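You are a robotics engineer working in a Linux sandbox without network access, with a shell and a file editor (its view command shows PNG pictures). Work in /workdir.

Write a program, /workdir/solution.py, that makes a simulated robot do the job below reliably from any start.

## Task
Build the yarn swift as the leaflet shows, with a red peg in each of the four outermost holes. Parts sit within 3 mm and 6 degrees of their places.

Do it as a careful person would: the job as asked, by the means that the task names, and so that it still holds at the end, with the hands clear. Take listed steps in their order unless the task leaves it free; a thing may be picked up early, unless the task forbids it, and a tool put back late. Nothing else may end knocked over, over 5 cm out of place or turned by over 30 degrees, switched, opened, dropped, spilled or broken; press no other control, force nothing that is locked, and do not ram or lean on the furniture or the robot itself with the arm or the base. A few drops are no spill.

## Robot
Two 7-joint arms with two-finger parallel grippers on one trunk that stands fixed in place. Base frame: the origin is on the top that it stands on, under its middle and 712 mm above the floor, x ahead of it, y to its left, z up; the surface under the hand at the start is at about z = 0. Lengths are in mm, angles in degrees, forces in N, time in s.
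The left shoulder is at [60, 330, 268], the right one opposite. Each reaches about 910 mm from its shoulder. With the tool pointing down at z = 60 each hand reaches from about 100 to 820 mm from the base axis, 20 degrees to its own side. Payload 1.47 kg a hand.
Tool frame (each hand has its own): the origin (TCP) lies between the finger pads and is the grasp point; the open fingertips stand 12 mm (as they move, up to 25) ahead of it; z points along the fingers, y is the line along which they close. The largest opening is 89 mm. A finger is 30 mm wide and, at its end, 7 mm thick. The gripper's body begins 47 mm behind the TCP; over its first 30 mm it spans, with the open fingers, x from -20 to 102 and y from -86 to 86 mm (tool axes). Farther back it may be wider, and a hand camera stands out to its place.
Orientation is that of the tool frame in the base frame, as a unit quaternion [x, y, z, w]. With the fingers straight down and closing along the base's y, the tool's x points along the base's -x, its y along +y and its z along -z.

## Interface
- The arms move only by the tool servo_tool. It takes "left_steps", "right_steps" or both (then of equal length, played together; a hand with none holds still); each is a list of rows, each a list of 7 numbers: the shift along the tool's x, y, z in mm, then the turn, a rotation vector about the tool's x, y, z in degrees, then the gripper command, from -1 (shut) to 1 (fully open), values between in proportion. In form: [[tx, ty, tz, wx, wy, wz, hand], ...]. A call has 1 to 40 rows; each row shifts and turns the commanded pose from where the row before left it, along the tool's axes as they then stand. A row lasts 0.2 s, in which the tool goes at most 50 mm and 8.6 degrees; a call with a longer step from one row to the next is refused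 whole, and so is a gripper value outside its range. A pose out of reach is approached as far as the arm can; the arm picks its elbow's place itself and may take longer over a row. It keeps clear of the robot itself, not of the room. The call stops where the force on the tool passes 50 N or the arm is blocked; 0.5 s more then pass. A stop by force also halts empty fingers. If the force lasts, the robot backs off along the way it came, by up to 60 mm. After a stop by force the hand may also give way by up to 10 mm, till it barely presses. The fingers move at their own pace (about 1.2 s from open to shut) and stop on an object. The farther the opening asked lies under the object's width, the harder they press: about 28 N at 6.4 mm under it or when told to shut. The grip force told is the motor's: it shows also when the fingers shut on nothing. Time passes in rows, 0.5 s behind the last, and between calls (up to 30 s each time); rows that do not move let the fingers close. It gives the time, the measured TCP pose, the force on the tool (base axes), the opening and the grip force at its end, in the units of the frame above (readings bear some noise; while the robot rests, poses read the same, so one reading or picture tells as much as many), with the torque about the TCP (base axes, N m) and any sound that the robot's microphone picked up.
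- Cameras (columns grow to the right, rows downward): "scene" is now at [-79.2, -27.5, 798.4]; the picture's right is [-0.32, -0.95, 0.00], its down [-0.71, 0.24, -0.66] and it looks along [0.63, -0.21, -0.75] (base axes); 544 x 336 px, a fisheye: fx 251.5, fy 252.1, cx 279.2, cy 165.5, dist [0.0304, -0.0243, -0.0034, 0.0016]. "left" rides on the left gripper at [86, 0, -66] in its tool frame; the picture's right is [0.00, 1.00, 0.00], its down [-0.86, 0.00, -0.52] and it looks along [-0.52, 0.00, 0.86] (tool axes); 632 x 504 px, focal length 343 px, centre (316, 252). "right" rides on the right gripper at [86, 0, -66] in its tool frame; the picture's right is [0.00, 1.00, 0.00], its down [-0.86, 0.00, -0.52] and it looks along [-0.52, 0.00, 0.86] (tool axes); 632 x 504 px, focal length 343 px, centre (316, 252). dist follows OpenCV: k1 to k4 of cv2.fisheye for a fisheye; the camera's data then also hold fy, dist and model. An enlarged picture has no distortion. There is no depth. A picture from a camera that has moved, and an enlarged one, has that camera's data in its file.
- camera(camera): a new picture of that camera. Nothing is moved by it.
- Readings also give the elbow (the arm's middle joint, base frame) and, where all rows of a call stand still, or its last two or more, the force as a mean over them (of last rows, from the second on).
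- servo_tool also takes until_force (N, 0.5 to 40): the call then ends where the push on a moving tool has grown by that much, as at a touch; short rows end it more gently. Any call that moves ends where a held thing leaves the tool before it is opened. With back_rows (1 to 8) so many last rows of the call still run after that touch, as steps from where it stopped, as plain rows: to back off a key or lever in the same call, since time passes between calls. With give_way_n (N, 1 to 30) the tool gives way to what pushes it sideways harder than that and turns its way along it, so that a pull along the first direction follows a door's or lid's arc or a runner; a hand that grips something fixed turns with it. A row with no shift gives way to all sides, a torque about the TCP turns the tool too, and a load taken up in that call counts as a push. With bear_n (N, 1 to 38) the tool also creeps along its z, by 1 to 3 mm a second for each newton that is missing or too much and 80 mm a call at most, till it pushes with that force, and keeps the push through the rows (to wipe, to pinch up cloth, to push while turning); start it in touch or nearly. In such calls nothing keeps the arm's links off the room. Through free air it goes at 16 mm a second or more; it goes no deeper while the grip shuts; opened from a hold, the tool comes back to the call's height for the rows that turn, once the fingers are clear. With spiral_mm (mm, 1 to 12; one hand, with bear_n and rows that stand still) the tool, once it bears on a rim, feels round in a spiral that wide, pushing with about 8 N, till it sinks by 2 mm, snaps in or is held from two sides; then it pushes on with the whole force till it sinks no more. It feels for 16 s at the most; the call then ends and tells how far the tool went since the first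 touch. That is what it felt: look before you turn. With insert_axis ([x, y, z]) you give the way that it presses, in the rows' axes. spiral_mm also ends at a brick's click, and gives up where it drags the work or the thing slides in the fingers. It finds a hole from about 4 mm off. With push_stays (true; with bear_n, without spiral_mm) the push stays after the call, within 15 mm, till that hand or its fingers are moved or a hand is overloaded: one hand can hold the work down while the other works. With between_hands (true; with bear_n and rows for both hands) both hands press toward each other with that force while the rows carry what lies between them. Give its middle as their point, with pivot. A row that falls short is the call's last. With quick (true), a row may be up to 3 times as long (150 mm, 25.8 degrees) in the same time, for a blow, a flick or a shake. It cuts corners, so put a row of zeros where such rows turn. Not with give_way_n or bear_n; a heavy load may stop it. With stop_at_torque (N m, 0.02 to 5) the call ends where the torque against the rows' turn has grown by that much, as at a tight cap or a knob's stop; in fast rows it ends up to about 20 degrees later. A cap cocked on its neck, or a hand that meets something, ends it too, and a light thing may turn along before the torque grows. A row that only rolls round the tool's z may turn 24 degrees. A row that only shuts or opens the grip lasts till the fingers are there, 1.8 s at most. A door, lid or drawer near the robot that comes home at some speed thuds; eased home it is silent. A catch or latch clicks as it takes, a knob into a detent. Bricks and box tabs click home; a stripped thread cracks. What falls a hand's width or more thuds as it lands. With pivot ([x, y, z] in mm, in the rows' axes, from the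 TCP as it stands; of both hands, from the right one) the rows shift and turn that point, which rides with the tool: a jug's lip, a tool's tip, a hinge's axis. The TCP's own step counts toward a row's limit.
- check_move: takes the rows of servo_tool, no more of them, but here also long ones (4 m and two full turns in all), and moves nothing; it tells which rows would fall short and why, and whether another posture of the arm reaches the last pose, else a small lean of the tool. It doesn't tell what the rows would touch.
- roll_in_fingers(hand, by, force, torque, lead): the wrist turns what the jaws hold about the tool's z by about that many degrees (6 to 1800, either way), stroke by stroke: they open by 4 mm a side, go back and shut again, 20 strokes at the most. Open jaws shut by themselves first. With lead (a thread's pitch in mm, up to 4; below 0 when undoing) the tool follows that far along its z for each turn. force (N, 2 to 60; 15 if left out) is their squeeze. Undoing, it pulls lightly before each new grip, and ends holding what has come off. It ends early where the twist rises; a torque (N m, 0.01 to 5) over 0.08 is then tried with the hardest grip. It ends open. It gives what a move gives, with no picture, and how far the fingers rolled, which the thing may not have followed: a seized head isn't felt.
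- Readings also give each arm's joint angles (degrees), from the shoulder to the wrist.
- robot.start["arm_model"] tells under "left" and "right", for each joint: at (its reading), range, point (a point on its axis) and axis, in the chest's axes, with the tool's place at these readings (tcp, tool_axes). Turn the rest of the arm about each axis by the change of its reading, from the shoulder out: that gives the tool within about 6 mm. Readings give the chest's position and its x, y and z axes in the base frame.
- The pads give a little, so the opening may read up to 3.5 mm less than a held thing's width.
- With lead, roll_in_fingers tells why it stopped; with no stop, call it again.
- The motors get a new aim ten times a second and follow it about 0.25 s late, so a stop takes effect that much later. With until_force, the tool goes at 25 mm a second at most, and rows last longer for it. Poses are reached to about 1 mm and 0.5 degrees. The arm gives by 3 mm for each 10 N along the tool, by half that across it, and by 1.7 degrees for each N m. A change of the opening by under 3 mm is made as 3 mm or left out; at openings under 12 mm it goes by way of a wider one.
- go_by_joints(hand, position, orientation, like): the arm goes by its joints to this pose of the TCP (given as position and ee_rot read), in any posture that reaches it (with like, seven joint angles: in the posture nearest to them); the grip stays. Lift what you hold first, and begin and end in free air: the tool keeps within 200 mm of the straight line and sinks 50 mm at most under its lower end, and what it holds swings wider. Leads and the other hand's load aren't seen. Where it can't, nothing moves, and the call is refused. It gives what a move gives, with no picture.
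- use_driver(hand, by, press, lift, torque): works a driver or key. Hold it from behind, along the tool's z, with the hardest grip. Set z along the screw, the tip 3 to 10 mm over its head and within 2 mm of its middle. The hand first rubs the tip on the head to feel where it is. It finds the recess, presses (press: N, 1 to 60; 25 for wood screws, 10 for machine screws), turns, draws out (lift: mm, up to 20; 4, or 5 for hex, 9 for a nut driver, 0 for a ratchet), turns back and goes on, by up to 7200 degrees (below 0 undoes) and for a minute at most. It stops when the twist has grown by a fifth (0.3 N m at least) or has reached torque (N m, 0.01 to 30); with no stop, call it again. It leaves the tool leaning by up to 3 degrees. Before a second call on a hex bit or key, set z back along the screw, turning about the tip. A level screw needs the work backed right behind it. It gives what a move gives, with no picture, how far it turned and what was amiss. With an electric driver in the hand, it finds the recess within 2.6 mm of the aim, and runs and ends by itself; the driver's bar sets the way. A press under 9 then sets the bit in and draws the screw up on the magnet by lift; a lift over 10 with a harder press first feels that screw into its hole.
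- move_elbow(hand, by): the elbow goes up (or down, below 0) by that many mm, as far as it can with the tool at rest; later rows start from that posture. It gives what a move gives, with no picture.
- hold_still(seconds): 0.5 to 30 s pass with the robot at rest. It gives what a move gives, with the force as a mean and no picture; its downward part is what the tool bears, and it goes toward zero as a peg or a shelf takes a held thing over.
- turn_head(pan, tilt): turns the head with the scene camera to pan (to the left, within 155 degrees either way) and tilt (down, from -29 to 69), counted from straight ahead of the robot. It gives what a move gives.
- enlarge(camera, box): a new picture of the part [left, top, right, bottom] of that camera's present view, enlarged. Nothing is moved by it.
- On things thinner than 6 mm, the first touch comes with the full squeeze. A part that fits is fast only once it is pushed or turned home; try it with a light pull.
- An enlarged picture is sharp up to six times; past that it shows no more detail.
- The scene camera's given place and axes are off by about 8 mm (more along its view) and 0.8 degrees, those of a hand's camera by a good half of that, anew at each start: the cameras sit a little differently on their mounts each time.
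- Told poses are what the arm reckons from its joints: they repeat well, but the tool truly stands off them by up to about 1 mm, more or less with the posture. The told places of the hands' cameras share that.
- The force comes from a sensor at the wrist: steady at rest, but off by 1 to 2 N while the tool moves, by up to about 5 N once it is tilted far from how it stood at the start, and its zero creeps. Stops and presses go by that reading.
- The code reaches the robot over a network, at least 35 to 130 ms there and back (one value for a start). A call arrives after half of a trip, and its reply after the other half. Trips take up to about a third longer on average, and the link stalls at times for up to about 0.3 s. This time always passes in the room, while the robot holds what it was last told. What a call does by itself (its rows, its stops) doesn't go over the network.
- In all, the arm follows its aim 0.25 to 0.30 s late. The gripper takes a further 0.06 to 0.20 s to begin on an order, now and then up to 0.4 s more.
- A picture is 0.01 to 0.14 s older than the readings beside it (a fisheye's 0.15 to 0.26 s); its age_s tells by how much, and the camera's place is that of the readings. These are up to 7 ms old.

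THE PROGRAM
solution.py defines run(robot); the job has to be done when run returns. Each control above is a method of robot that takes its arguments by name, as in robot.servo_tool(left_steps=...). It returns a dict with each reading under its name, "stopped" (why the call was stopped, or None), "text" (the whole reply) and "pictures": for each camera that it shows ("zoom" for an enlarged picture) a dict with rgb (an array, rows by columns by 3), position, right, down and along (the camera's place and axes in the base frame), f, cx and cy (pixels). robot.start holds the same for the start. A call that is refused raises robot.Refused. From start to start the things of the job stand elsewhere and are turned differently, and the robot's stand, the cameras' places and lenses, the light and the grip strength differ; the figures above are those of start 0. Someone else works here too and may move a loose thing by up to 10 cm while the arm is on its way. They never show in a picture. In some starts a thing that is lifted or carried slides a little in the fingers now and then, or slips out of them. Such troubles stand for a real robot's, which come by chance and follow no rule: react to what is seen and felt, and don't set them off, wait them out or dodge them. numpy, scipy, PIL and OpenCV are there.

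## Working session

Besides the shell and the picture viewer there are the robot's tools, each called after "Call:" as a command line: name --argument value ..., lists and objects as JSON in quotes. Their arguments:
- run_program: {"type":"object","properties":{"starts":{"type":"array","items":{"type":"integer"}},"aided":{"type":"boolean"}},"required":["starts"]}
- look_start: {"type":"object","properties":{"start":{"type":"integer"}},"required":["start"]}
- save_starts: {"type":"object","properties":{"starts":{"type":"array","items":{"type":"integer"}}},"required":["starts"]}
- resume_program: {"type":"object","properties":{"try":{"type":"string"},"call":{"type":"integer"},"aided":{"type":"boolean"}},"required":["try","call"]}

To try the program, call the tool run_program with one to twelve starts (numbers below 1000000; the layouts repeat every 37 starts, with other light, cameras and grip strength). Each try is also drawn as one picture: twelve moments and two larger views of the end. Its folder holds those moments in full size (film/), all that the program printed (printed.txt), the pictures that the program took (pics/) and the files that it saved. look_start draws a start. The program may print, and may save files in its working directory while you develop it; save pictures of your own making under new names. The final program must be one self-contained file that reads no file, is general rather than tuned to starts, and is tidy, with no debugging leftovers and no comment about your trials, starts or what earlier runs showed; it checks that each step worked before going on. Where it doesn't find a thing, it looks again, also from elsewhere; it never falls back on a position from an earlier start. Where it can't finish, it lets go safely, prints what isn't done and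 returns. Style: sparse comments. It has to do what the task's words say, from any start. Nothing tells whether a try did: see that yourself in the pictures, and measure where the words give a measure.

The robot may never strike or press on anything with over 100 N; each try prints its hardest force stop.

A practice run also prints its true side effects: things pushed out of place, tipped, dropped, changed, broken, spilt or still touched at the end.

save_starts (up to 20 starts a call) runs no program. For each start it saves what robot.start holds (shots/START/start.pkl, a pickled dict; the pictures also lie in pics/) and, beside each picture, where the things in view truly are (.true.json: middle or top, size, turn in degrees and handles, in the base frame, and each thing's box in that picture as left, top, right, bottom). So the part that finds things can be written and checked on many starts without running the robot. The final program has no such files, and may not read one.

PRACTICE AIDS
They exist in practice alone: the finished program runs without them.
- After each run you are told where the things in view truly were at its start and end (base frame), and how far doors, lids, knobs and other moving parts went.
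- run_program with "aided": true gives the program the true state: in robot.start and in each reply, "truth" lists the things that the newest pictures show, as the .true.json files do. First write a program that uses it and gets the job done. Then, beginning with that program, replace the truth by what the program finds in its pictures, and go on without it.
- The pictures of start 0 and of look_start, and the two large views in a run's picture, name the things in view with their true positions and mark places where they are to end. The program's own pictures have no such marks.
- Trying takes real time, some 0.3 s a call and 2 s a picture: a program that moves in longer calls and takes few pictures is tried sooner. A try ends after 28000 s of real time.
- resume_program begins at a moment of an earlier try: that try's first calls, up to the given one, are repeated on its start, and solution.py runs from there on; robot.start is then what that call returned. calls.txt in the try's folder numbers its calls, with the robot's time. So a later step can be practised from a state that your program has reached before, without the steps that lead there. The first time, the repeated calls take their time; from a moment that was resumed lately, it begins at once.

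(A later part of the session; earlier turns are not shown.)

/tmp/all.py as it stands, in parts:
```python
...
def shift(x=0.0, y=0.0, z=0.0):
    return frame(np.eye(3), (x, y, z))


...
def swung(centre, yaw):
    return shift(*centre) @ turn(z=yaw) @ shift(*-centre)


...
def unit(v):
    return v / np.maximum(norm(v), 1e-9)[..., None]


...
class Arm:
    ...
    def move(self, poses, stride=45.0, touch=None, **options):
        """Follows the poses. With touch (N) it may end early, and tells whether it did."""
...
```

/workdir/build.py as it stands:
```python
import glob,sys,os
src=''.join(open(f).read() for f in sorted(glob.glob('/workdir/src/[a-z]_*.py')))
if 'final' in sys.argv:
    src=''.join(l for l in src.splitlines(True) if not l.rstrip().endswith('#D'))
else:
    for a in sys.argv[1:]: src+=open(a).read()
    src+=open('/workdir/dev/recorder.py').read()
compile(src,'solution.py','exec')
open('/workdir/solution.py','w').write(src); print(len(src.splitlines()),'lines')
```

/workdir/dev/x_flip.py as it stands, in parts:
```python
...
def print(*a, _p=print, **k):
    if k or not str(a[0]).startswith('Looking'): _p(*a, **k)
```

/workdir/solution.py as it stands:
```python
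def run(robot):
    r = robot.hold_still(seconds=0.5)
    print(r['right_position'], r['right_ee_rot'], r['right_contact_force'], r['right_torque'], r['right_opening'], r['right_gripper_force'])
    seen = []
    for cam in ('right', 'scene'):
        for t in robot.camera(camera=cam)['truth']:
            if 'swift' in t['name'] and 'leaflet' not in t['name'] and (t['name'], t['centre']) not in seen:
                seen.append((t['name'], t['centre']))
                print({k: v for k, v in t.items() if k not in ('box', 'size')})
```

Call:
resume_program --try "067_start137" --call 378 --aided true

```text
start 137: the program ran to its end; ended at 553 s after 3 calls; force stops 0; side effects: swift peg3 is still touched; picture: runs/080_start137/film.png
truly, at the start (base frame, mm): swift cross foot middle [301.0, 136.0, 17.0], turned 179.0 degrees; swift collar middle [285.0, 2.0, 17.0], turned 122.0 degrees; plain swift arm middle [150.0, -55.0, 15.0], turned -90.0 degrees; teal swift arm middle [178.0, -528.0, 15.0], turned -80.0 degrees; swift peg middle [255.0, -480.0, 53.0], turned -90.0 degrees; swift peg middle [255.0, -565.0, 53.0], turned -90.0 degrees; swift peg middle [345.0, -480.0, 53.0], turned -90.0 degrees; swift peg middle [345.0, -565.0, 53.0], turned -90.0 degrees; jute pouch middle [635.0, 7.0, 310.0], turned -90.0 degrees; twine roll middle [623.0, -233.0, 246.0], turned -90.0 degrees; twine roll middle [623.0, -233.0, 322.0], turned -90.0 degrees; yarn swift leaflet middle [510.0, -250.0, 133.0], turned -90.0 degrees; big clear tub middle [623.0, -297.0, 296.0], turned -90.0 degrees; twine roll middle [623.0, -297.0, 246.0], turned -90.0 degrees; twine roll middle [623.0, -297.0, 322.0], turned -90.0 degrees; big tub lid middle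 [623.0, -297.0, 394.0], turned -90.0 degrees
truly, at the end (base frame, mm): swift cross foot middle [285.0, -250.0, 18.0], turned -180.0 degrees; plain swift arm middle [286.0, -251.0, 61.0], turned 135.0 degrees; teal swift arm middle [286.0, -251.0, 61.0], turned 45.0 degrees; swift peg middle [402.0, -134.0, 101.0], turned -4.0 degrees; swift peg middle [169.0, -134.0, 101.0], turned 26.0 degrees; swift peg middle [402.0, -367.0, 118.0], turned -60.0 degrees; yarn swift leaflet middle [510.0, -250.0, 133.0], turned -90.0 degrees; swift bottom foot middle [285.0, -250.0, 18.0], turned -90.0 degrees; swift project board middle [265.0, -250.0, 14.0], turned -90.0 degrees; twine roll middle [623.0, -361.0, 246.0], turned -90.0 degrees; twine roll middle [623.0, -297.0, 246.0], turned -90.0 degrees; big clear tub middle [623.0, -297.0, 296.0], turned -90.0 degrees; paper towel roll middle [590.0, 533.0, 302.0], turned 90.0 degrees; twine roll middle [623.0, -233.0, 246.0], turned -90.0 degrees; twine roll middle [623.0, -361.0, 322.0], turned -90.0 degrees; twine roll middle [623.0, -297.0, 322.0], turned -90.0 degrees
truly, parts that move: left socket flap turns from 0 (shut) to 95 (open) degrees: -0 at the start, -0 to -0 on the way, -0 at the end
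[402.2, -366.9, 151.9] [0.966, -0.257, 0.001, 0.001] [0.0, 0.3, -0.1] [-0.05, 0.0, 0.0] 21.1 25.7
{'name': 'swift cross foot', 'centre': [285.0, -250.0, 18.0], 'yaw': -180.0, 'tilt': 0, 'foot_top_z': [6.0, 30.0]}
{'name': 'swift collar', 'centre': [285.0, -250.0, 41.0], 'yaw': 82.0, 'tilt': 0, 'foot_top_z': [30.0, 52.0]}
{'name': 'plain swift arm', 'centre': [286.0, -251.0, 61.0], 'yaw': 135.0, 'tilt': 0, 'foot_top_z': [52.0, 70.0]}
{'name': 'teal swift arm', 'centre': [286.0, -251.0, 61.0], 'yaw': 45.0, 'tilt': 0, 'foot_top_z': [52.0, 70.0]}
{'name': 'swift peg', 'centre': [402.0, -134.0, 101.0], 'yaw': -4.0, 'tilt': 0, 'foot_top_z': [55.0, 147.0]}
{'name': 'swift peg', 'centre': [402.0, -367.0, 118.0], 'yaw': -60.0, 'tilt': 0, 'foot_top_z': [72.0, 165.0]}
{'name': 'swift bottom foot', 'centre': [285.0, -250.0, 18.0], 'yaw': -90.0, 'tilt': 0, 'foot_top_z': [6.0, 30.0]}
{'name': 'swift project board', 'centre': [265.0, -250.0, 14.0], 'yaw': -90.0, 'tilt': 0, 'foot_top_z': [0.0, 28.0]}
{'name': 'swift peg', 'centre': [169.0, -134.0, 101.0], 'yaw': 26.0, 'tilt': 0, 'foot_top_z': [55.0, 147.0]}
```

```bash
cd /workdir
cat > dev/x_zz.py <<'EOF'

def run(robot):
    j = Job(robot)
    readings = dict(robot.hold_still(seconds=0.5))
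    arm = j.arm = Arm.__new__(Arm)
    arm.robot, arm.name, arm.readings, arm.base = robot, 'right', readings, np.array([60., -330, 0])
    arm.mount_error, arm.grip_command = np.zeros(6), -1.0
    def show(T):
        return ' | '.join('%s %s/%s' % (t['name'].replace('swift', '').strip()[:2], ','.join('%d' % x for x in t['centre']), ','.join('%d' % x for x in t['foot_top_z'])) for t in T if t['name'] in ('swift peg', 'plain swift arm', 'teal swift arm', 'swift collar', 'swift spindle'))
    t0 = time.time()
    T = robot.camera(camera='right')['truth']
    print(time.time() - t0, show(T))
    hub = np.array([t['centre'] for t in T if t['name'] == 'plain swift arm'][0])
    start = arm.pose; out = unit((start[:3, 3] - hub) * (1, 1, 0))
    for i, d in enumerate(np.arange(2, 10, 0.3)):
        t0 = time.time()
        arm.move([shift(*out * 1.6 * (-1) ** i - d * UP) @ start], 1.5, touch=5)
        r = arm.readings
        print('%.1f %.1fs t%.1f' % (d, time.time() - t0, r['t']), np.round([(arm.pose - start)[:3, 3] @ out, (arm.pose - start)[2, 3]], 1), r['right_contact_force'], show(r['truth']))
EOF
python build.py dev/x_zz.py
```

```text
2117 lines
```

Call:
resume_program --try "067_start137" --call 378 --aided true

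```text
start 137: the program ran to its end; ended at 595 s after 29 calls; force stops 0; side effects: swift peg3 is still touched; picture: runs/081_start137/film.png
truly, at the start (base frame, mm): swift cross foot middle [301.0, 136.0, 17.0], turned 179.0 degrees; swift collar middle [285.0, 2.0, 17.0], turned 122.0 degrees; plain swift arm middle [150.0, -55.0, 15.0], turned -90.0 degrees; teal swift arm middle [178.0, -528.0, 15.0], turned -80.0 degrees; swift peg middle [255.0, -480.0, 53.0], turned -90.0 degrees; swift peg middle [255.0, -565.0, 53.0], turned -90.0 degrees; swift peg middle [345.0, -480.0, 53.0], turned -90.0 degrees; swift peg middle [345.0, -565.0, 53.0], turned -90.0 degrees; jute pouch middle [635.0, 7.0, 310.0], turned -90.0 degrees; twine roll middle [623.0, -233.0, 246.0], turned -90.0 degrees; twine roll middle [623.0, -233.0, 322.0], turned -90.0 degrees; yarn swift leaflet middle [510.0, -250.0, 133.0], turned -90.0 degrees; big clear tub middle [623.0, -297.0, 296.0], turned -90.0 degrees; twine roll middle [623.0, -297.0, 246.0], turned -90.0 degrees; twine roll middle [623.0, -297.0, 322.0], turned -90.0 degrees; big tub lid middle [623.0, -297.0, 394.0], turned -90.0 degrees
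truly, at the end (base frame, mm): swift cross foot middle [285.0, -250.0, 18.0], turned -180.0 degrees; plain swift arm middle [286.0, -250.0, 61.0], turned 135.0 degrees; teal swift arm middle [285.0, -250.0, 61.0], turned 45.0 degrees; swift peg middle [402.0, -134.0, 101.0], turned -4.0 degrees; swift peg middle [169.0, -134.0, 101.0], turned 25.0 degrees; swift peg middle [403.0, -368.0, 109.0], turned -60.0 degrees; yarn swift leaflet middle [510.0, -250.0, 133.0], turned -90.0 degrees; swift bottom foot middle [285.0, -250.0, 18.0], turned -90.0 degrees; swift project board middle [265.0, -250.0, 14.0], turned -90.0 degrees; twine roll middle [623.0, -361.0, 246.0], turned -90.0 degrees; twine roll middle [623.0, -297.0, 246.0], turned -90.0 degrees; paper towel roll middle [590.0, 533.0, 302.0], turned 90.0 degrees; big clear tub middle [623.0, -297.0, 296.0], turned -90.0 degrees; twine roll middle [623.0, -233.0, 246.0], turned -90.0 degrees; twine roll middle [623.0, -361.0, 322.0], turned -90.0 degrees; twine roll middle [623.0, -297.0, 322.0], turned -90.0 degrees
1/54,147 | pe 401,-366,113/67,159
5.6 3.9s t572.7 [ 1.5 -5.6] [-0.6, 0.8, -0.1] pl 286,-251,61/52,70 | te 286,-251,61/52,70 | pe 402,-134,101/55,147 | pe 169,-135,101/55,147 | pe 403,-368,113/67,159
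5.9 3.8s t574.4 [-1.7 -5.6] [0.4, 0.3, 0.0] pl 285,-250,61/52,70 | te 285,-250,61/52,70 | pe 401,-133,101/55,147 | pe 168,-133,101/55,147 | pe 401,-366,113/67,159
6.2 3.9s t576.0 [ 1.4 -5.8] [-0.7, 0.9, -0.1] pl 286,-251,61/52,70 | te 286,-251,61/52,70 | pe 402,-134,101/55,147 | pe 169,-135,101/55,147 | pe 403,-368,113/67,159
6.5 4.2s t577.7 [-1.5 -6.7] [0.5, -0.2, 0.2] pl 285,-249,61/52,70 | te 285,-250,61/52,70 | pe 401,-132,101/55,147 | pe 168,-133,101/55,147 | pe 401,-366,112/66,158
6.8 4.0s t579.3 [ 1.3 -6.8] [-0.6, 0.9, -0.1] pl 286,-250,61/52,70 | te 285,-250,61/52,70 | pe 402,-134,101/55,147 | pe 169,-134,101/55,147 | pe 403,-368,112/65,158
7.1 3.3s t580.8 [-1.3 -6.9] [0.2, -0.1, -0.2] pl 285,-250,61/51,71 | te 285,-250,61/52,70 | pe 401,-133,101/55,147 | pe 168,-133,101/54,147 | pe 401,-366,112/66,158
7.4 3.1s t582.2 [ 1.6 -7.6] [-0.5, 0.7, -0.2] pl 286,-251,61/52,70 | te 285,-251,61/52,70 | pe 402,-134,101/55,147 | pe 169,-134,101/55,147 | pe 403,-368,111/65,157
7.7 3.4s t583.9 [-0.6 -7.9] [0.3, -0.1, 0.2] pl 285,-250,61/52,70 | te 285,-251,61/52,70 | pe 402,-134,101/55,147 | pe 169,-133,101/55,147 | pe 402,-366,111/65,157
8.0 3.0s t585.3 [ 1.  -7.9] [-0.4, 0.7, -0.1] pl 285,-250,61/52,70 | te 285,-250,61/52,70 | pe 402,-133,101/55,147 | pe 169,-134,101/55,147 | pe 403,-367,111/64,157
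8.3 3.0s t586.8 [-1.9 -8.1] [0.1, 0.1, 0.0] pl 285,-249,61/52,70 | te 285,-250,61/52,70 | pe 401,-133,101/55,147 | pe 168,-133,101/55,147 | pe 401,-366,110/64,157
8.6 3.3s t588.4 [ 1.6 -9.3] [-0.6, 1.1, -0.3] pl 286,-250,61/52,70 | te 285,-250,61/52,70 | pe 402,-134,101/55,147 | pe 169,-134,101/55,147 | pe 403,-368,109/63,155
8.9 3.6s t590.1 [-1.2 -8.1] [0.3, -0.1, -0.1] pl 285,-250,61/51,71 | te 285,-250,61/52,70 | pe 401,-133,101/55,147 | pe 168,-133,100/54,146 | pe 401,-366,110/64,156
9.2 3.4s t591.7 [ 0.7 -9.5] [-0.4, 0.5, 0.2] pl 286,-250,61/52,70 | te 285,-250,61/52,70 | pe 402,-133,101/55,147 | pe 169,-134,101/55,147 | pe 402,-368,109/63,155
9.5 3.5s t593.2 [-1.3 -9.3] [0.4, 0.0, 0.0] pl 285,-250,61/52,70 | te 285,-250,61/52,70 | pe 402,-133,101/55,147 | pe 169,-133,101/55,147 | pe 401,-366,109/63,155
9.8 3.1s t594.6 [ 1.8 -9.6] [-0.8, 1.1, -0.2] pl 286,-250,61/52,70 | te 285,-250,61/52,70 | pe 402,-134,101/55,147 | pe 169,-134,101/55,147 | pe 403,-368,109/62,155
```

```bash
cd /workdir
cat dev/x_rub.py dev/x_snap.py dev/x_over.py; ls runs | awk -F_ '$1>=22 && $1<=34' | tr '\n' ' '; for r in 022 023 024 025; do f=$(ls -d runs/${r}_* | head -1); echo == $f; grep -n -A14 'def zigzag\|def wiggle\|def twist_in\|def lower_peg' $f/solution.py | head -40; done
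```

```text
def run(robot):
    j = Job(robot); views = j.start(); arm = j.arm
    pick = tool_pose((150, -116, 32.4), 90)
    arm.set_fingers(56); j.go(lifted(pick, 80)); arm.move([pick], stride=8); arm.set_fingers(0)
    arm.move([shift(0, 0, 3) @ pick, shift(30, 0, 3) @ pick, shift(30, -20, 3) @ pick], stride=6)
    def probe(tag, a, d):
        arm.move([a], stride=20)
        s = arm.move([shift(*d) @ a], stride=1.2, touch=1.5)
        note(tag, s, arm.pose[:3, 3])
        arm.move([a], stride=10)
    for z in (18, 25, 32, 40, 50, 60, 75, 90, 110, 140, 170, 200, 230):
        probe('side z%d (r = x-76)' % z, shift(25, -20, z - 15) @ pick, (-45, 0, 0))
    arm.move([shift(60, 0, 160) @ pick])
    for az in (72, -90):
        def at(r, z): return tool_pose((60 + r * np.cos(np.radians(az)), -330 + r * np.sin(np.radians(az)), z + 17.4), az)
        arm.move(arm.sweep(arm.pose, at(330, 200))[::2], stride=30)
        for z in (200, 140, 90, 60, 45, 30):
            probe('end az%d z%d (r = R-219)' % (az, z), at(325, z), at(265, z)[:3, 3] - at(325, z)[:3, 3])
            note('   r', norm(arm.pose[:2, 3] - (60, -330)) - 219)
        arm.move([at(330, 200)])
        if az == 72:
            arm.move([tool_pose((330, 0, 217), 0)])
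            for z in (200, 150, 100, 70, 45):
                probe('mast z%d (x-219)' % z, tool_pose((310, 0, z + 17.4), 0), (-70, 0, 0))
            arm.move([tool_pose((330, 0, 217), 0)])


def run(robot):
    r = robot.start
    print({k: r[k] for k in r if k.startswith('right_') and 'joint' not in k})
    for k, p in r['pictures'].items():
        cv2.imwrite('snap_%s.png' % k, np.asarray(p['rgb'], np.uint8)[..., ::-1])
    r = robot.camera(camera='right')
    cv2.imwrite('snap_now.png', np.asarray(r['pictures']['right']['rgb'], np.uint8)[..., ::-1])
    for t in r['truth']:
        if 'swift' in t['name']: print(t['name'], t['centre'], t['yaw'], t['tilt'])

def run(robot):
    job = Job(robot)
    readings = dict(robot.start)
    L, R = [Arm(robot, n, readings) for n in ("left", "right")]
    job.arm, job.idle = R, L
    job.board = shift(265, -350)
    job.park_idle_arm(1)
    R.move([lifted(R.pose, 380 - R.pose[2, 3])])
    def H(r, roll): return L.from_polar((-62, r, 230, 0, 0, -90)) @ turn(z=roll)
    note(H(530,0))
    path = L.sweep(L.pose, H(480, 0))
    note('can', L.can_follow(path))
    L.move(path[::2])
    note('joints', readings['left_joint angles'], readings['left_elbow'])
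    for roll in (90, 0, -90):
        L.move([H(480, roll)])
        note('joints', roll, readings['left_joint angles'], readings['left_elbow'])
    L.set_fingers(36); R.set_fingers(12)
    for yaw in (0, 180):
      for off in (70, 60, 53, 47, 40):
        goal = tool_pose(apply(H(530, -90), (off, 0, 15)) + 20 * UP, heading(H(530, -90)[:, 0]) + yaw)
        p = R.sweep(R.pose, lifted(goal, 120)) + [goal]
        if not R.can_follow(p): note('right cannot', yaw, off); continue
        R.move(p[::2] + [goal])
        note('yaw', yaw, 'off', off, R.to_polar(goal), L.can_follow([H(r, -90) for r in (490, 500, 510, 520, 530, 540)]))
        R.move([lifted(goal, 120)])
    L.move([H(530, -90), H(530, 0)])
    L.set_fingers(12); R.set_fingers(36)
    note('joints', readings['left_joint angles'], readings['left_elbow'])
    at = apply(H(530, 0), (0, 0, 15))
    for yaw in (135, 90, 45, 0, -45, -62, -90):
        goal = tool_pose(at + 130 * UP, yaw)
        p = R.sweep(R.pose, goal)
        if not R.can_follow(p): note('right cannot', yaw); continue
        R.move(p[::2])
        note('regrip yaw', yaw, R.can_follow([tool_pose(at + z * UP, yaw) for z in (100, 80, 70, 60, 50, 40)]))
022_start1 022_start10 022_start14 022_start2 022_start22 022_start26 022_start28 022_start5 026_start10 026_start3 026_start4 026_start7 026_start8 026_start9 030_start10 030_start11 030_start15 030_start16 030_start17 030_start3 030_start4 030_start7 030_start8 030_start9 031_start15 032_start15 033_start0 034_start18 034_start19 034_start20 034_start21 034_start23 034_start24 034_start25 034_start27 034_start29 034_start30 034_start31 034_start32 == runs/022_start1
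==
==
==ls: cannot access 'runs/023_*': No such file or directory
grep: /solution.py: No such file or directory
ls: cannot access 'runs/024_*': No such file or directory
grep: /solution.py: No such file or directory
ls: cannot access 'runs/025_*': No such file or directory
grep: /solution.py: No such file or directory
```

```bash
cd /workdir && grep -n -A42 'def lower' runs/022_start1/solution.py | head -70; cat dev/x_cycle.py; nproc; free -g | head -2
```

```text
1475:    def lower(self, seat):
1476-        """Lowers the held part until it rests; tells whether it went into its seat."""
1477-        part, arm = self.held, self.arm
1478-        goal = lifted(self.true_place(seat), -1.5) if part.shape is not PEG else lifted(
1479-            part.pose, seat.pose[2, 3] - part.centre[2] + 0.5)
1480-        end = shift(*goal[:3, 3] - part.centre) @ arm.pose
1481-        touched = arm.move(self.slide(seat, arm.pose, end), stride=2, touch=5)
1482-        for way in (X, -X, Y, -Y, 2 * X, -2 * X, 2 * Y, -2 * Y):
1483-            left = arm.pose[2, 3] - end[2, 3]
1484-            if not touched or left < 3.5 or not seat.depth:
1485-                break
1486-            aside = shift(*seat.pose[:3, :3] @ way * 0.8) @ end
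1487-            touched = arm.move([lifted(aside, left), lifted(aside, left - 3), end], stride=2, touch=7)
1488-        seen = self.close_look(seat.base, seat.pose[:3, 3] - UP * part.shape.half[2] / 2)
1489-        note('lowered', touched, arm.pose[:3, 3] - end[:3, 3], untwist(inv(seat.pose) @ part.pose))  #D
1490-        return seen and seat.is_near(part, 4, 5)
1491-
1492-    def true_place(self, seat):
1493-        """A seat's pose if the spindle stands straight and the arms lie as in the leaflet."""
1494-        if seat.base is None:
1495-            return seat.pose
1496-        hub = level(self.foot.pose)
1497-        base = inv(hub) @ seat.base.pose
1498-        return hub @ shift(z=base[2, 3]) @ turn(z=45 * round(heading(base[:, 0]) / 45)) @ seat.offset
1499-
1500-    def straighten(self, seat):
1501-        """Draws the seated part, and with it the spindle and the arms, to its true place."""
1502-        part, arm = self.held, self.arm
1503-        for _ in range(3):
1504-            error = (self.true_place(seat)[:3, 3] - part.centre) * (1, 1, 0)
1505-            target = shift(*error) @ arm.pose
1506-            note('straighten', error)  #D
1507-            if norm(error) < 1 or not is_clear([target], hand_points(self.width + 12),
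1508-                                               self.fixtures + self.keep_out, 1):
1509-                return
1510-            arm.move([target], stride=2, touch=4)
1511-            if norm(error) > 4:
1512-                hub = shift(*seat.base.centre)
1513-                swing = [heading(apply(inv(hub), p)) for p in (part.centre, part.centre + error)]
1514-                for other in self.built_parts()[4:]:
1515-                    other.pose = hub @ turn(z=swing[1] - swing[0]) @ inv(hub) @ other.pose
1516-            self.close_look(seat.base, part.centre + error)
1517-

# practice only: takes seated pegs out and puts them in again
_build = Job.build
def _cycle_build(self):
    _build(self)
    note('BUILT', [(p.name, truth(p, p.pose)) for p in self.parts[4:]])
    rng = np.random.default_rng(1)
    for k in range(10):
        hole = self.holes[k % 4]
        peg = next((p for p in self.parts if hole.holds(p)), None)
        note('CYCLE', k)
        try:
            if peg is None: raise Trouble('no peg')
            self.transfer(peg, [hole])
            note('CYCLED', hole.holds(peg), untwist(inv(hole.base.pose @ hole.offset) @ peg.pose))
        except Trouble as t:
            note('TROUBLE', t); self.free_hand(); self.take_stock(self.survey())
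        if self.open_seats():
            self.setbacks = 0; _build(self)
        if _S['t'] > 1000: break
    self.take_stock(self.survey())
Job.build = _cycle_build
def print(*a, _p=print, **k):
    if k or not str(a[0]).startswith('Looking'): _p(*a, **k)
2
               total        used        free      shared  buff/cache   available
Mem:               3           0           3           0           0           3
```

```bash
cd /workdir && cat > dev/x_zz.py <<'EOF'

class Rig:
    def __init__(s, robot):
        j = Job(robot)
        readings = dict(robot.hold_still(seconds=0.5))
        arm = s.arm = j.arm = Arm.__new__(Arm)
        arm.robot, arm.name, arm.readings, arm.base = robot, 'right', readings, np.array([60., -330, 0])
        arm.mount_error, arm.grip_command = np.zeros(6), -1.0
        s.T = robot.camera(camera='scene')['truth']
        s.hub = np.array(s.get('plain swift arm')[0]['centre'])
        s.start = arm.pose; s.out = unit((s.start[:3, 3] - s.hub) * (1, 1, 0)); s.tan = np.cross(UP, s.out)
        s.peg = np.array(max(s.get('swift peg'), key=lambda t: t['centre'][2])['centre'])
        s.above = s.peg[2] - 116
        s.n0 = s.count()
    def get(s, name): return [t for t in s.T if t['name'] == name]
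    def count(s): return sum(t['centre'][2] > 85 for t in s.get('swift peg'))
    def at(s, depth, r=0, t=0, spin=0):
        return shift(*s.out * r + s.tan * t - (depth + s.above) * UP) @ swung(s.peg, spin) @ s.start
    def go(s, way, stride=1.5):
        touched = s.arm.move([s.at(*w) for w in way], stride, touch=5)
        s.T = s.arm.readings['truth']
        p, t = s.get('plain swift arm')[0], s.get('teal swift arm')[0]
        s.kick = s.count() < s.n0 or any(t['centre'][2] < 40 for t in s.get('swift peg'))
        return '%d/%d%s%s' % (np.diff(p['foot_top_z'])[0] - 18, np.diff(t['foot_top_z'])[0] - 18, 'T' * touched, ' KICK' * s.kick)

def sway(depth, n, r=0, t=0, spin=0, dz=0):
    return [(depth + dz * (-1) ** i, r * (-1) ** i, t * (-1) ** i, spin * (-1) ** i) for i in range(n)]
EOF
cat > /tmp/t1.py <<'EOF'

def run(robot):
    g = Rig(robot)
    tests = [('rad1.6@1.5', sway(1.5, 12, r=1.6), 4), ('rad1.6@3', sway(3, 12, r=1.6), 4), ('rad1.6@5', sway(5, 12, r=1.6), 4),
             ('rad3@5', sway(5, 8, r=3), 4), ('rad3@3', sway(3, 8, r=3), 4), ('rad3@1.5', sway(1.5, 8, r=3), 4), ('rad3@.5', sway(.5, 8, r=3), 4)]
    for name, way, n in tests:
        out = []
        for k in range(n):
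            out.append(g.go(way[:len(way) - k % 2]))
            if g.kick: break
        print(name, *out)
        if g.kick: return
EOF
python build.py dev/x_zz.py /tmp/t1.py
```

```text
2137 lines
```

Call:
resume_program --try "067_start137" --call 378 --aided true

```text
start 137: the program ran to its end; ended at 775 s after 30 calls; force stops 0; side effects: swift peg3 is still touched; picture: runs/082_start137/film.png
truly, at the start (base frame, mm): swift cross foot middle [301.0, 136.0, 17.0], turned 179.0 degrees; swift collar middle [285.0, 2.0, 17.0], turned 122.0 degrees; plain swift arm middle [150.0, -55.0, 15.0], turned -90.0 degrees; teal swift arm middle [178.0, -528.0, 15.0], turned -80.0 degrees; swift peg middle [255.0, -480.0, 53.0], turned -90.0 degrees; swift peg middle [255.0, -565.0, 53.0], turned -90.0 degrees; swift peg middle [345.0, -480.0, 53.0], turned -90.0 degrees; swift peg middle [345.0, -565.0, 53.0], turned -90.0 degrees; jute pouch middle [635.0, 7.0, 310.0], turned -90.0 degrees; twine roll middle [623.0, -233.0, 246.0], turned -90.0 degrees; twine roll middle [623.0, -233.0, 322.0], turned -90.0 degrees; yarn swift leaflet middle [510.0, -250.0, 133.0], turned -90.0 degrees; big clear tub middle [623.0, -297.0, 296.0], turned -90.0 degrees; twine roll middle [623.0, -297.0, 246.0], turned -90.0 degrees; twine roll middle [623.0, -297.0, 322.0], turned -90.0 degrees; big tub lid middle [623.0, -297.0, 394.0], turned -90.0 degrees
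truly, at the end (base frame, mm): swift cross foot middle [285.0, -250.0, 18.0], turned -180.0 degrees; plain swift arm middle [286.0, -250.0, 61.0], turned 135.0 degrees; teal swift arm middle [285.0, -250.0, 61.0], turned 45.0 degrees; swift peg middle [402.0, -133.0, 101.0], turned -4.0 degrees; swift peg middle [169.0, -134.0, 101.0], turned 25.0 degrees; swift peg middle [404.0, -369.0, 115.0], turned -63.0 degrees; yarn swift leaflet middle [510.0, -250.0, 133.0], turned -90.0 degrees; swift bottom foot middle [285.0, -250.0, 18.0], turned -90.0 degrees; swift project board middle [265.0, -250.0, 14.0], turned -90.0 degrees; twine roll middle [623.0, -361.0, 246.0], turned -90.0 degrees; twine roll middle [623.0, -297.0, 246.0], turned -90.0 degrees; big clear tub middle [623.0, -297.0, 296.0], turned -90.0 degrees; paper towel roll middle [590.0, 533.0, 302.0], turned 90.0 degrees; twine roll middle [623.0, -233.0, 246.0], turned -90.0 degrees; twine roll middle [623.0, -361.0, 322.0], turned -90.0 degrees; twine roll middle [623.0, -297.0, 322.0], turned -90.0 degrees
rad1.6@1.5 0/0 0/0 0/0 0/0
rad1.6@3 0/0 0/0 0/0 2/0
rad1.6@5 0/0 0/0 0/0 0/0
rad3@5 0/0 0/0 0/0 0/0
rad3@3 0/0 0/0 0/0 0/0
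rad3@1.5 0/0 0/0 0/0 0/0
rad3@.5 0/0 0/0 0/0 0/0
```

```bash
cd /workdir
cat > /tmp/t1.py <<'EOF'

def zig(a, b, r=1.6, step=0.3, r0=0, t0=0):
    d = np.linspace(a, b, max(5, int(abs(b - a) / step))); left = np.arange(len(d))[::-1]
    return [(x, r0 + min(r, 0.35 * n) * (-1) ** n, t0) for x, n in zip(d, left)]

def run(robot):
    g = Rig(robot)
    print('in', g.go(zig(-1, 6)), g.go([(15,)]))
    tests = [('slow3', [[(18,)], [(15,)]], 0.3, 3), ('slow6', [[(21,)], [(15,)]], 0.5, 3), ('mid3', [[(18,)], [(14,)]], 1.5, 6),
             ('mid6', [[(21,)], [(14,)]], 1.5, 6), ('fast3', [[(18,)], [(13,)]], 5, 6), ('fast6', [[(21,)], [(13,)]], 5, 6)]
    for name, ways, stride, n in tests:
        out = []
        for way in ways * n:
            out.append(g.go(way, stride))
            if g.kick: break
        print(name, *out)
        if g.kick: return
EOF
python build.py dev/x_zz.py /tmp/t1.py
```

```text
2142 lines
```

Call:
resume_program --try "067_start137" --call 378 --aided true

```text
start 137: the program ran to its end; ended at 685 s after 65 calls; force stops 0; side effects: swift peg3 is still touched; picture: runs/083_start137/film.png
truly, at the start (base frame, mm): swift cross foot middle [301.0, 136.0, 17.0], turned 179.0 degrees; swift collar middle [285.0, 2.0, 17.0], turned 122.0 degrees; plain swift arm middle [150.0, -55.0, 15.0], turned -90.0 degrees; teal swift arm middle [178.0, -528.0, 15.0], turned -80.0 degrees; swift peg middle [255.0, -480.0, 53.0], turned -90.0 degrees; swift peg middle [255.0, -565.0, 53.0], turned -90.0 degrees; swift peg middle [345.0, -480.0, 53.0], turned -90.0 degrees; swift peg middle [345.0, -565.0, 53.0], turned -90.0 degrees; jute pouch middle [635.0, 7.0, 310.0], turned -90.0 degrees; twine roll middle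 [623.0, -233.0, 246.0], turned -90.0 degrees; twine roll middle [623.0, -233.0, 322.0], turned -90.0 degrees; yarn swift leaflet middle [510.0, -250.0, 133.0], turned -90.0 degrees; big clear tub middle [623.0, -297.0, 296.0], turned -90.0 degrees; twine roll middle [623.0, -297.0, 246.0], turned -90.0 degrees; twine roll middle [623.0, -297.0, 322.0], turned -90.0 degrees; big tub lid middle [623.0, -297.0, 394.0], turned -90.0 degrees
truly, at the end (base frame, mm): swift cross foot middle [285.0, -250.0, 18.0], turned -180.0 degrees; plain swift arm middle [285.0, -250.0, 61.0], turned 135.0 degrees; teal swift arm middle [285.0, -250.0, 61.0], turned 45.0 degrees; swift peg middle [402.0, -133.0, 101.0], turned -4.0 degrees; swift peg middle [169.0, -133.0, 101.0], turned 25.0 degrees; swift peg middle [402.0, -367.0, 103.0], turned -60.0 degrees; yarn swift leaflet middle [510.0, -250.0, 133.0], turned -90.0 degrees; swift bottom foot middle [285.0, -250.0, 18.0], turned -90.0 degrees; swift project board middle [265.0, -250.0, 14.0], turned -90.0 degrees; twine roll middle [623.0, -361.0, 246.0], turned -90.0 degrees; twine roll middle [623.0, -297.0, 246.0], turned -90.0 degrees; paper towel roll middle [590.0, 533.0, 302.0], turned 90.0 degrees; big clear tub middle [623.0, -297.0, 296.0], turned -90.0 degrees; twine roll middle [623.0, -233.0, 246.0], turned -90.0 degrees; twine roll middle [623.0, -361.0, 322.0], turned -90.0 degrees; twine roll middle [623.0, -297.0, 322.0], turned -90.0 degrees
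in 0/0 0/0
slow3 6/0 2/0 7/0 0/0 6/0 1/0
slow6 11/2 0/0 16/4 0/0 13/2 0/0
mid3 6/0 0/0 6/0 0/0 7/0 0/0 8/0 0/0 7/0 0/0 5/0 0/0
mid6 13/3 0/0 14/3 0/0 13/2 0/0 15/2 0/0 13/2 2/0 13/3 0/0
fast3 6/0 0/0 6/0 0/0 7/0 0/0 7/0 2/0 5/0 0/0 6/0 0/0
fast6 14/3 4/0 13/3 0/0 14/2 0/0 15/3 5/0 15/4 0/0 13/2 0/0
```

```bash
cd /workdir
sed -n '/^def zig/,/^$/p' /tmp/t1.py > /tmp/z.py; echo >> dev/x_zz.py; cat /tmp/z.py >> dev/x_zz.py
cat > /tmp/t1.py <<'EOF'

def run(robot):
    g = Rig(robot)
    g.go([(-3, -15)], 5)
    for d in (2, 4, 7):
        out = []
        for k in range(8):
            out.append(g.go([(-2, -15)], 10) and g.go([(d, -15)], 2))
            if not g.kick: out.append(g.go([(-25, -15)], 40))
            if g.kick: break
        print('free', d, *out)
        if g.kick: return
EOF
python build.py dev/x_zz.py /tmp/t1.py
```

```text
2142 lines
```

Call:
resume_program --try "067_start137" --call 378 --aided true

```text
start 137: the program ran to its end; ended at 697 s after 75 calls; force stops 0; side effects: swift peg3 is still touched; picture: runs/084_start137/film.png
truly, at the start (base frame, mm): swift cross foot middle [301.0, 136.0, 17.0], turned 179.0 degrees; swift collar middle [285.0, 2.0, 17.0], turned 122.0 degrees; plain swift arm middle [150.0, -55.0, 15.0], turned -90.0 degrees; teal swift arm middle [178.0, -528.0, 15.0], turned -80.0 degrees; swift peg middle [255.0, -480.0, 53.0], turned -90.0 degrees; swift peg middle [255.0, -565.0, 53.0], turned -90.0 degrees; swift peg middle [345.0, -480.0, 53.0], turned -90.0 degrees; swift peg middle [345.0, -565.0, 53.0], turned -90.0 degrees; jute pouch middle [635.0, 7.0, 310.0], turned -90.0 degrees; twine roll middle [623.0, -233.0, 246.0], turned -90.0 degrees; twine roll middle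 [623.0, -233.0, 322.0], turned -90.0 degrees; yarn swift leaflet middle [510.0, -250.0, 133.0], turned -90.0 degrees; big clear tub middle [623.0, -297.0, 296.0], turned -90.0 degrees; twine roll middle [623.0, -297.0, 246.0], turned -90.0 degrees; twine roll middle [623.0, -297.0, 322.0], turned -90.0 degrees; big tub lid middle [623.0, -297.0, 394.0], turned -90.0 degrees
truly, at the end (base frame, mm): swift cross foot middle [285.0, -250.0, 18.0], turned -180.0 degrees; plain swift arm middle [286.0, -250.0, 61.0], turned 134.0 degrees; teal swift arm middle [286.0, -250.0, 61.0], turned 44.0 degrees; swift peg middle [404.0, -136.0, 101.0], turned -5.0 degrees; swift peg middle [172.0, -131.0, 101.0], turned 24.0 degrees; swift peg middle [166.0, -365.0, 101.0], turned -77.0 degrees; swift peg middle [392.0, -356.0, 141.0], turned -61.0 degrees; yarn swift leaflet middle [510.0, -250.0, 133.0], turned -90.0 degrees; swift bottom foot middle [285.0, -250.0, 18.0], turned -90.0 degrees; swift project board middle [265.0, -250.0, 14.0], turned -90.0 degrees; twine roll middle [623.0, -361.0, 246.0], turned -90.0 degrees; twine roll middle [623.0, -297.0, 246.0], turned -90.0 degrees; big clear tub middle [623.0, -297.0, 296.0], turned -90.0 degrees; paper towel roll middle [590.0, 533.0, 302.0], turned 90.0 degrees; twine roll middle [623.0, -233.0, 246.0], turned -90.0 degrees; twine roll middle [623.0, -361.0, 322.0], turned -90.0 degrees
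free 2 3/0 0/0 3/0 0/0 4/0 0/0 4/0 0/0 5/0 0/0 5/0 0/0 4/0 0/0 5/0 0/0
free 4 10/1 0/0 8/0 0/0 9/1 0/0 11/2 0/0 9/1 0/0 12/2 0/0 8/0 0/0 9/1 0/0
free 7 17/5 0/0 18/5 0/0 17/4 0/0 17/5 0/0 18/5 0/0 18/5 0/0 18/5 0/0 17/5 0/0
```

```bash
cd /workdir
cat > /tmp/t1.py <<'EOF'

def run(robot):
    g = Rig(robot)
    for off in (1.0, -1.0) * 6:
        out = [g.go(zig(0, 3, step=0.5)), g.go([(-1.5,), (-1.5, off)]), '|']
        for d in (2, 4, 6, 8, 10, 12):
            if g.kick: break
            out.append(g.go([(d, off)]))
        if not g.kick: out += ['|', g.go(zig(12, 3, step=1))]
        print(off, *out)
        if g.kick: break
    print([(t['name'][-9:], t['centre'], t['yaw'], t['tilt']) for t in g.T if 'swift' in t['name']])
EOF
python build.py dev/x_zz.py /tmp/t1.py
```

```text
2142 lines
```

Call:
resume_program --try "067_start137" --call 378 --aided true

```text
start 137: the program ran to its end; ended at 641 s after 44 calls; force stops 0; side effects: swift peg3 is still touched; picture: runs/085_start137/film.png
truly, at the start (base frame, mm): swift cross foot middle [301.0, 136.0, 17.0], turned 179.0 degrees; swift collar middle [285.0, 2.0, 17.0], turned 122.0 degrees; plain swift arm middle [150.0, -55.0, 15.0], turned -90.0 degrees; teal swift arm middle [178.0, -528.0, 15.0], turned -80.0 degrees; swift peg middle [255.0, -480.0, 53.0], turned -90.0 degrees; swift peg middle [255.0, -565.0, 53.0], turned -90.0 degrees; swift peg middle [345.0, -480.0, 53.0], turned -90.0 degrees; swift peg middle [345.0, -565.0, 53.0], turned -90.0 degrees; jute pouch middle [635.0, 7.0, 310.0], turned -90.0 degrees; twine roll middle [623.0, -233.0, 246.0], turned -90.0 degrees; twine roll middle [623.0, -233.0, 322.0], turned -90.0 degrees; yarn swift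 leaflet middle [510.0, -250.0, 133.0], turned -90.0 degrees; big clear tub middle [623.0, -297.0, 296.0], turned -90.0 degrees; twine roll middle [623.0, -297.0, 246.0], turned -90.0 degrees; twine roll middle [623.0, -297.0, 322.0], turned -90.0 degrees; big tub lid middle [623.0, -297.0, 394.0], turned -90.0 degrees
truly, at the end (base frame, mm): swift cross foot middle [284.0, -250.0, 18.0], turned 180.0 degrees; swift spindle middle [283.0, -251.0, 54.0], turned -124.0 degrees; plain swift arm middle [283.0, -250.0, 61.0], turned 136.0 degrees; teal swift arm middle [283.0, -251.0, 63.0], turned 46.0 degrees; swift peg middle [363.0, -285.0, 63.0], turned 106.0 degrees; swift peg middle [73.0, -89.0, 16.0], turned 15.0 degrees; swift peg middle [396.0, -219.0, 225.0], turned -72.0 degrees; swift peg middle [402.0, -366.0, 108.0], turned -61.0 degrees; yarn swift leaflet middle [511.0, -250.0, 133.0], turned -90.0 degrees; swift bottom foot middle [284.0, -250.0, 18.0], turned -90.0 degrees; swift project board middle [265.0, -250.0, 14.0], turned -90.0 degrees; twine roll middle [623.0, -361.0, 246.0], turned -90.0 degrees; twine roll middle [623.0, -297.0, 246.0], turned -90.0 degrees; paper towel roll middle [590.0, 533.0, 302.0], turned 90.0 degrees; big clear tub middle [623.0, -297.0, 296.0], turned -90.0 degrees; twine roll middle [623.0, -233.0, 246.0], turned -90.0 degrees
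1.0 0/0 0/0 | 0/0 0/0 0/0 0/0 0/0 0/0 | 0/0
-1.0 0/0 0/0 | 0/0 0/0 0/0 0/0 0/0 0/0 | 0/0
1.0 0/0 0/0 | 0/0 3/0 0/0 0/0 0/0 0/0 | 1/0
-1.0 0/0 0/0 | 0/0 0/0 2/0 0/0 0/0 0/0 | 0/0
1.0 0/0 0/0 | 0/0 5/0 7/0 0/22 KICK
[('ross foot', [284.0, -250.0, 18.0], 180.0, 0), ('swift arm', [283.0, -250.0, 61.0], 136.0, 0), ('swift arm', [283.0, -250.0, 62.0], 45.0, 4), ('swift peg', [353.0, -282.0, 68.0], 170.0, 137), ('swift peg', [78.0, -86.0, 14.0], 34.0, 84), ('swift peg', [402.0, -366.0, 108.0], -61.0, 2), ('t leaflet', [511.0, -250.0, 133.0], -90.0, 0), ('ttom foot', [284.0, -250.0, 18.0], -90.0, 0), ('ect board', [265.0, -250.0, 14.0], -90.0, 0)]
```

```bash
cd /workdir
cat >> dev/x_zz.py <<'EOF'

def screw(a, b, r0=0, t0=0, spin=8, step=0.3):
    d = np.linspace(a, b, 2 * max(1, round(abs(b - a) / step / 2)) + 1)[1:]
    return [(x, r0, t0, spin * (-1) ** n) for n, x in enumerate(d)]
EOF
cat > /tmp/t1.py <<'EOF'

def run(robot):
    g = Rig(robot)
    for off in (1.0, -1.0, 1.4, -1.4) * 2:
        out = [g.go(zig(0, 3, step=0.5)), g.go([(-1.5,), (-1.5, off)]), '|']
        ds = (-0.5, 1.5, 2.7, 3.9, 5.1, 6.3)
        for a, b in zip(ds, ds[1:]):
            if g.kick: break
            out.append(g.go(screw(a, b, off)))
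        print(off, *out)
        if g.kick: break
        g.go(screw(6.3, 0, off, step=1.5))
EOF
python build.py dev/x_zz.py /tmp/t1.py
```

```text
2146 lines
```

Call:
resume_program --try "067_start137" --call 378 --aided true

```text
start 137: the program ran to its end; ended at 721 s after 64 calls; force stops 0; side effects: swift peg3 is still touched; picture: runs/086_start137/film.png
truly, at the start (base frame, mm): swift cross foot middle [301.0, 136.0, 17.0], turned 179.0 degrees; swift collar middle [285.0, 2.0, 17.0], turned 122.0 degrees; plain swift arm middle [150.0, -55.0, 15.0], turned -90.0 degrees; teal swift arm middle [178.0, -528.0, 15.0], turned -80.0 degrees; swift peg middle [255.0, -480.0, 53.0], turned -90.0 degrees; swift peg middle [255.0, -565.0, 53.0], turned -90.0 degrees; swift peg middle [345.0, -480.0, 53.0], turned -90.0 degrees; swift peg middle [345.0, -565.0, 53.0], turned -90.0 degrees; jute pouch middle [635.0, 7.0, 310.0], turned -90.0 degrees; twine roll middle [623.0, -233.0, 246.0], turned -90.0 degrees; twine roll middle [623.0, -233.0, 322.0], turned -90.0 degrees; yarn swift leaflet middle [510.0, -250.0, 133.0], turned -90.0 degrees; big clear tub middle [623.0, -297.0, 296.0], turned -90.0 degrees; twine roll middle [623.0, -297.0, 246.0], turned -90.0 degrees; twine roll middle [623.0, -297.0, 322.0], turned -90.0 degrees; big tub lid middle [623.0, -297.0, 394.0], turned -90.0 degrees
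truly, at the end (base frame, mm): swift cross foot middle [287.0, -251.0, 18.0], turned -180.0 degrees; swift spindle middle [287.0, -253.0, 54.0], turned -124.0 degrees; plain swift arm middle [287.0, -253.0, 61.0], turned 134.0 degrees; teal swift arm middle [287.0, -253.0, 61.0], turned 45.0 degrees; swift peg middle [201.0, -9.0, 17.0], turned -180.0 degrees; swift peg middle [126.0, -182.0, 14.0], turned -55.0 degrees; swift peg middle [118.0, -404.0, 14.0], turned -43.0 degrees; swift peg middle [401.0, -368.0, 110.0], turned -72.0 degrees; yarn swift leaflet middle [510.0, -250.0, 133.0], turned -90.0 degrees; swift bottom foot middle [286.0, -251.0, 18.0], turned -90.0 degrees; swift project board middle [265.0, -250.0, 14.0], turned -90.0 degrees; twine roll middle [623.0, -361.0, 246.0], turned -90.0 degrees; twine roll middle [623.0, -297.0, 246.0], turned -90.0 degrees; paper towel roll middle [590.0, 533.0, 302.0], turned 90.0 degrees; big clear tub middle [623.0, -297.0, 296.0], turned -90.0 degrees; twine roll middle [623.0, -233.0, 246.0], turned -90.0 degrees
1.0 0/0 0/0 | 0/0 0/0 0/0 0/0 0/0
-1.0 0/0 0/0 | 0/0 0/0 0/0 0/0 0/0
1.4 0/0 0/0 | 4/0 0/0 0/0 0/0 0/0
-1.4 0/0 0/0 | 0/0 0/0 0/0 0/0 0/0
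1.0 0/0 0/0 | 0/0 0/0 0/0 0/0 0/0
-1.0 0/0 0/0 | 0/0 0/0 0/0 0/0 0/0
1.4 0/0 0/0 | 2/0 0/0 0/0 0/0 0/0
-1.4 0/0 0/0 | 7/0 7/0 8/0 0/0 KICK
```

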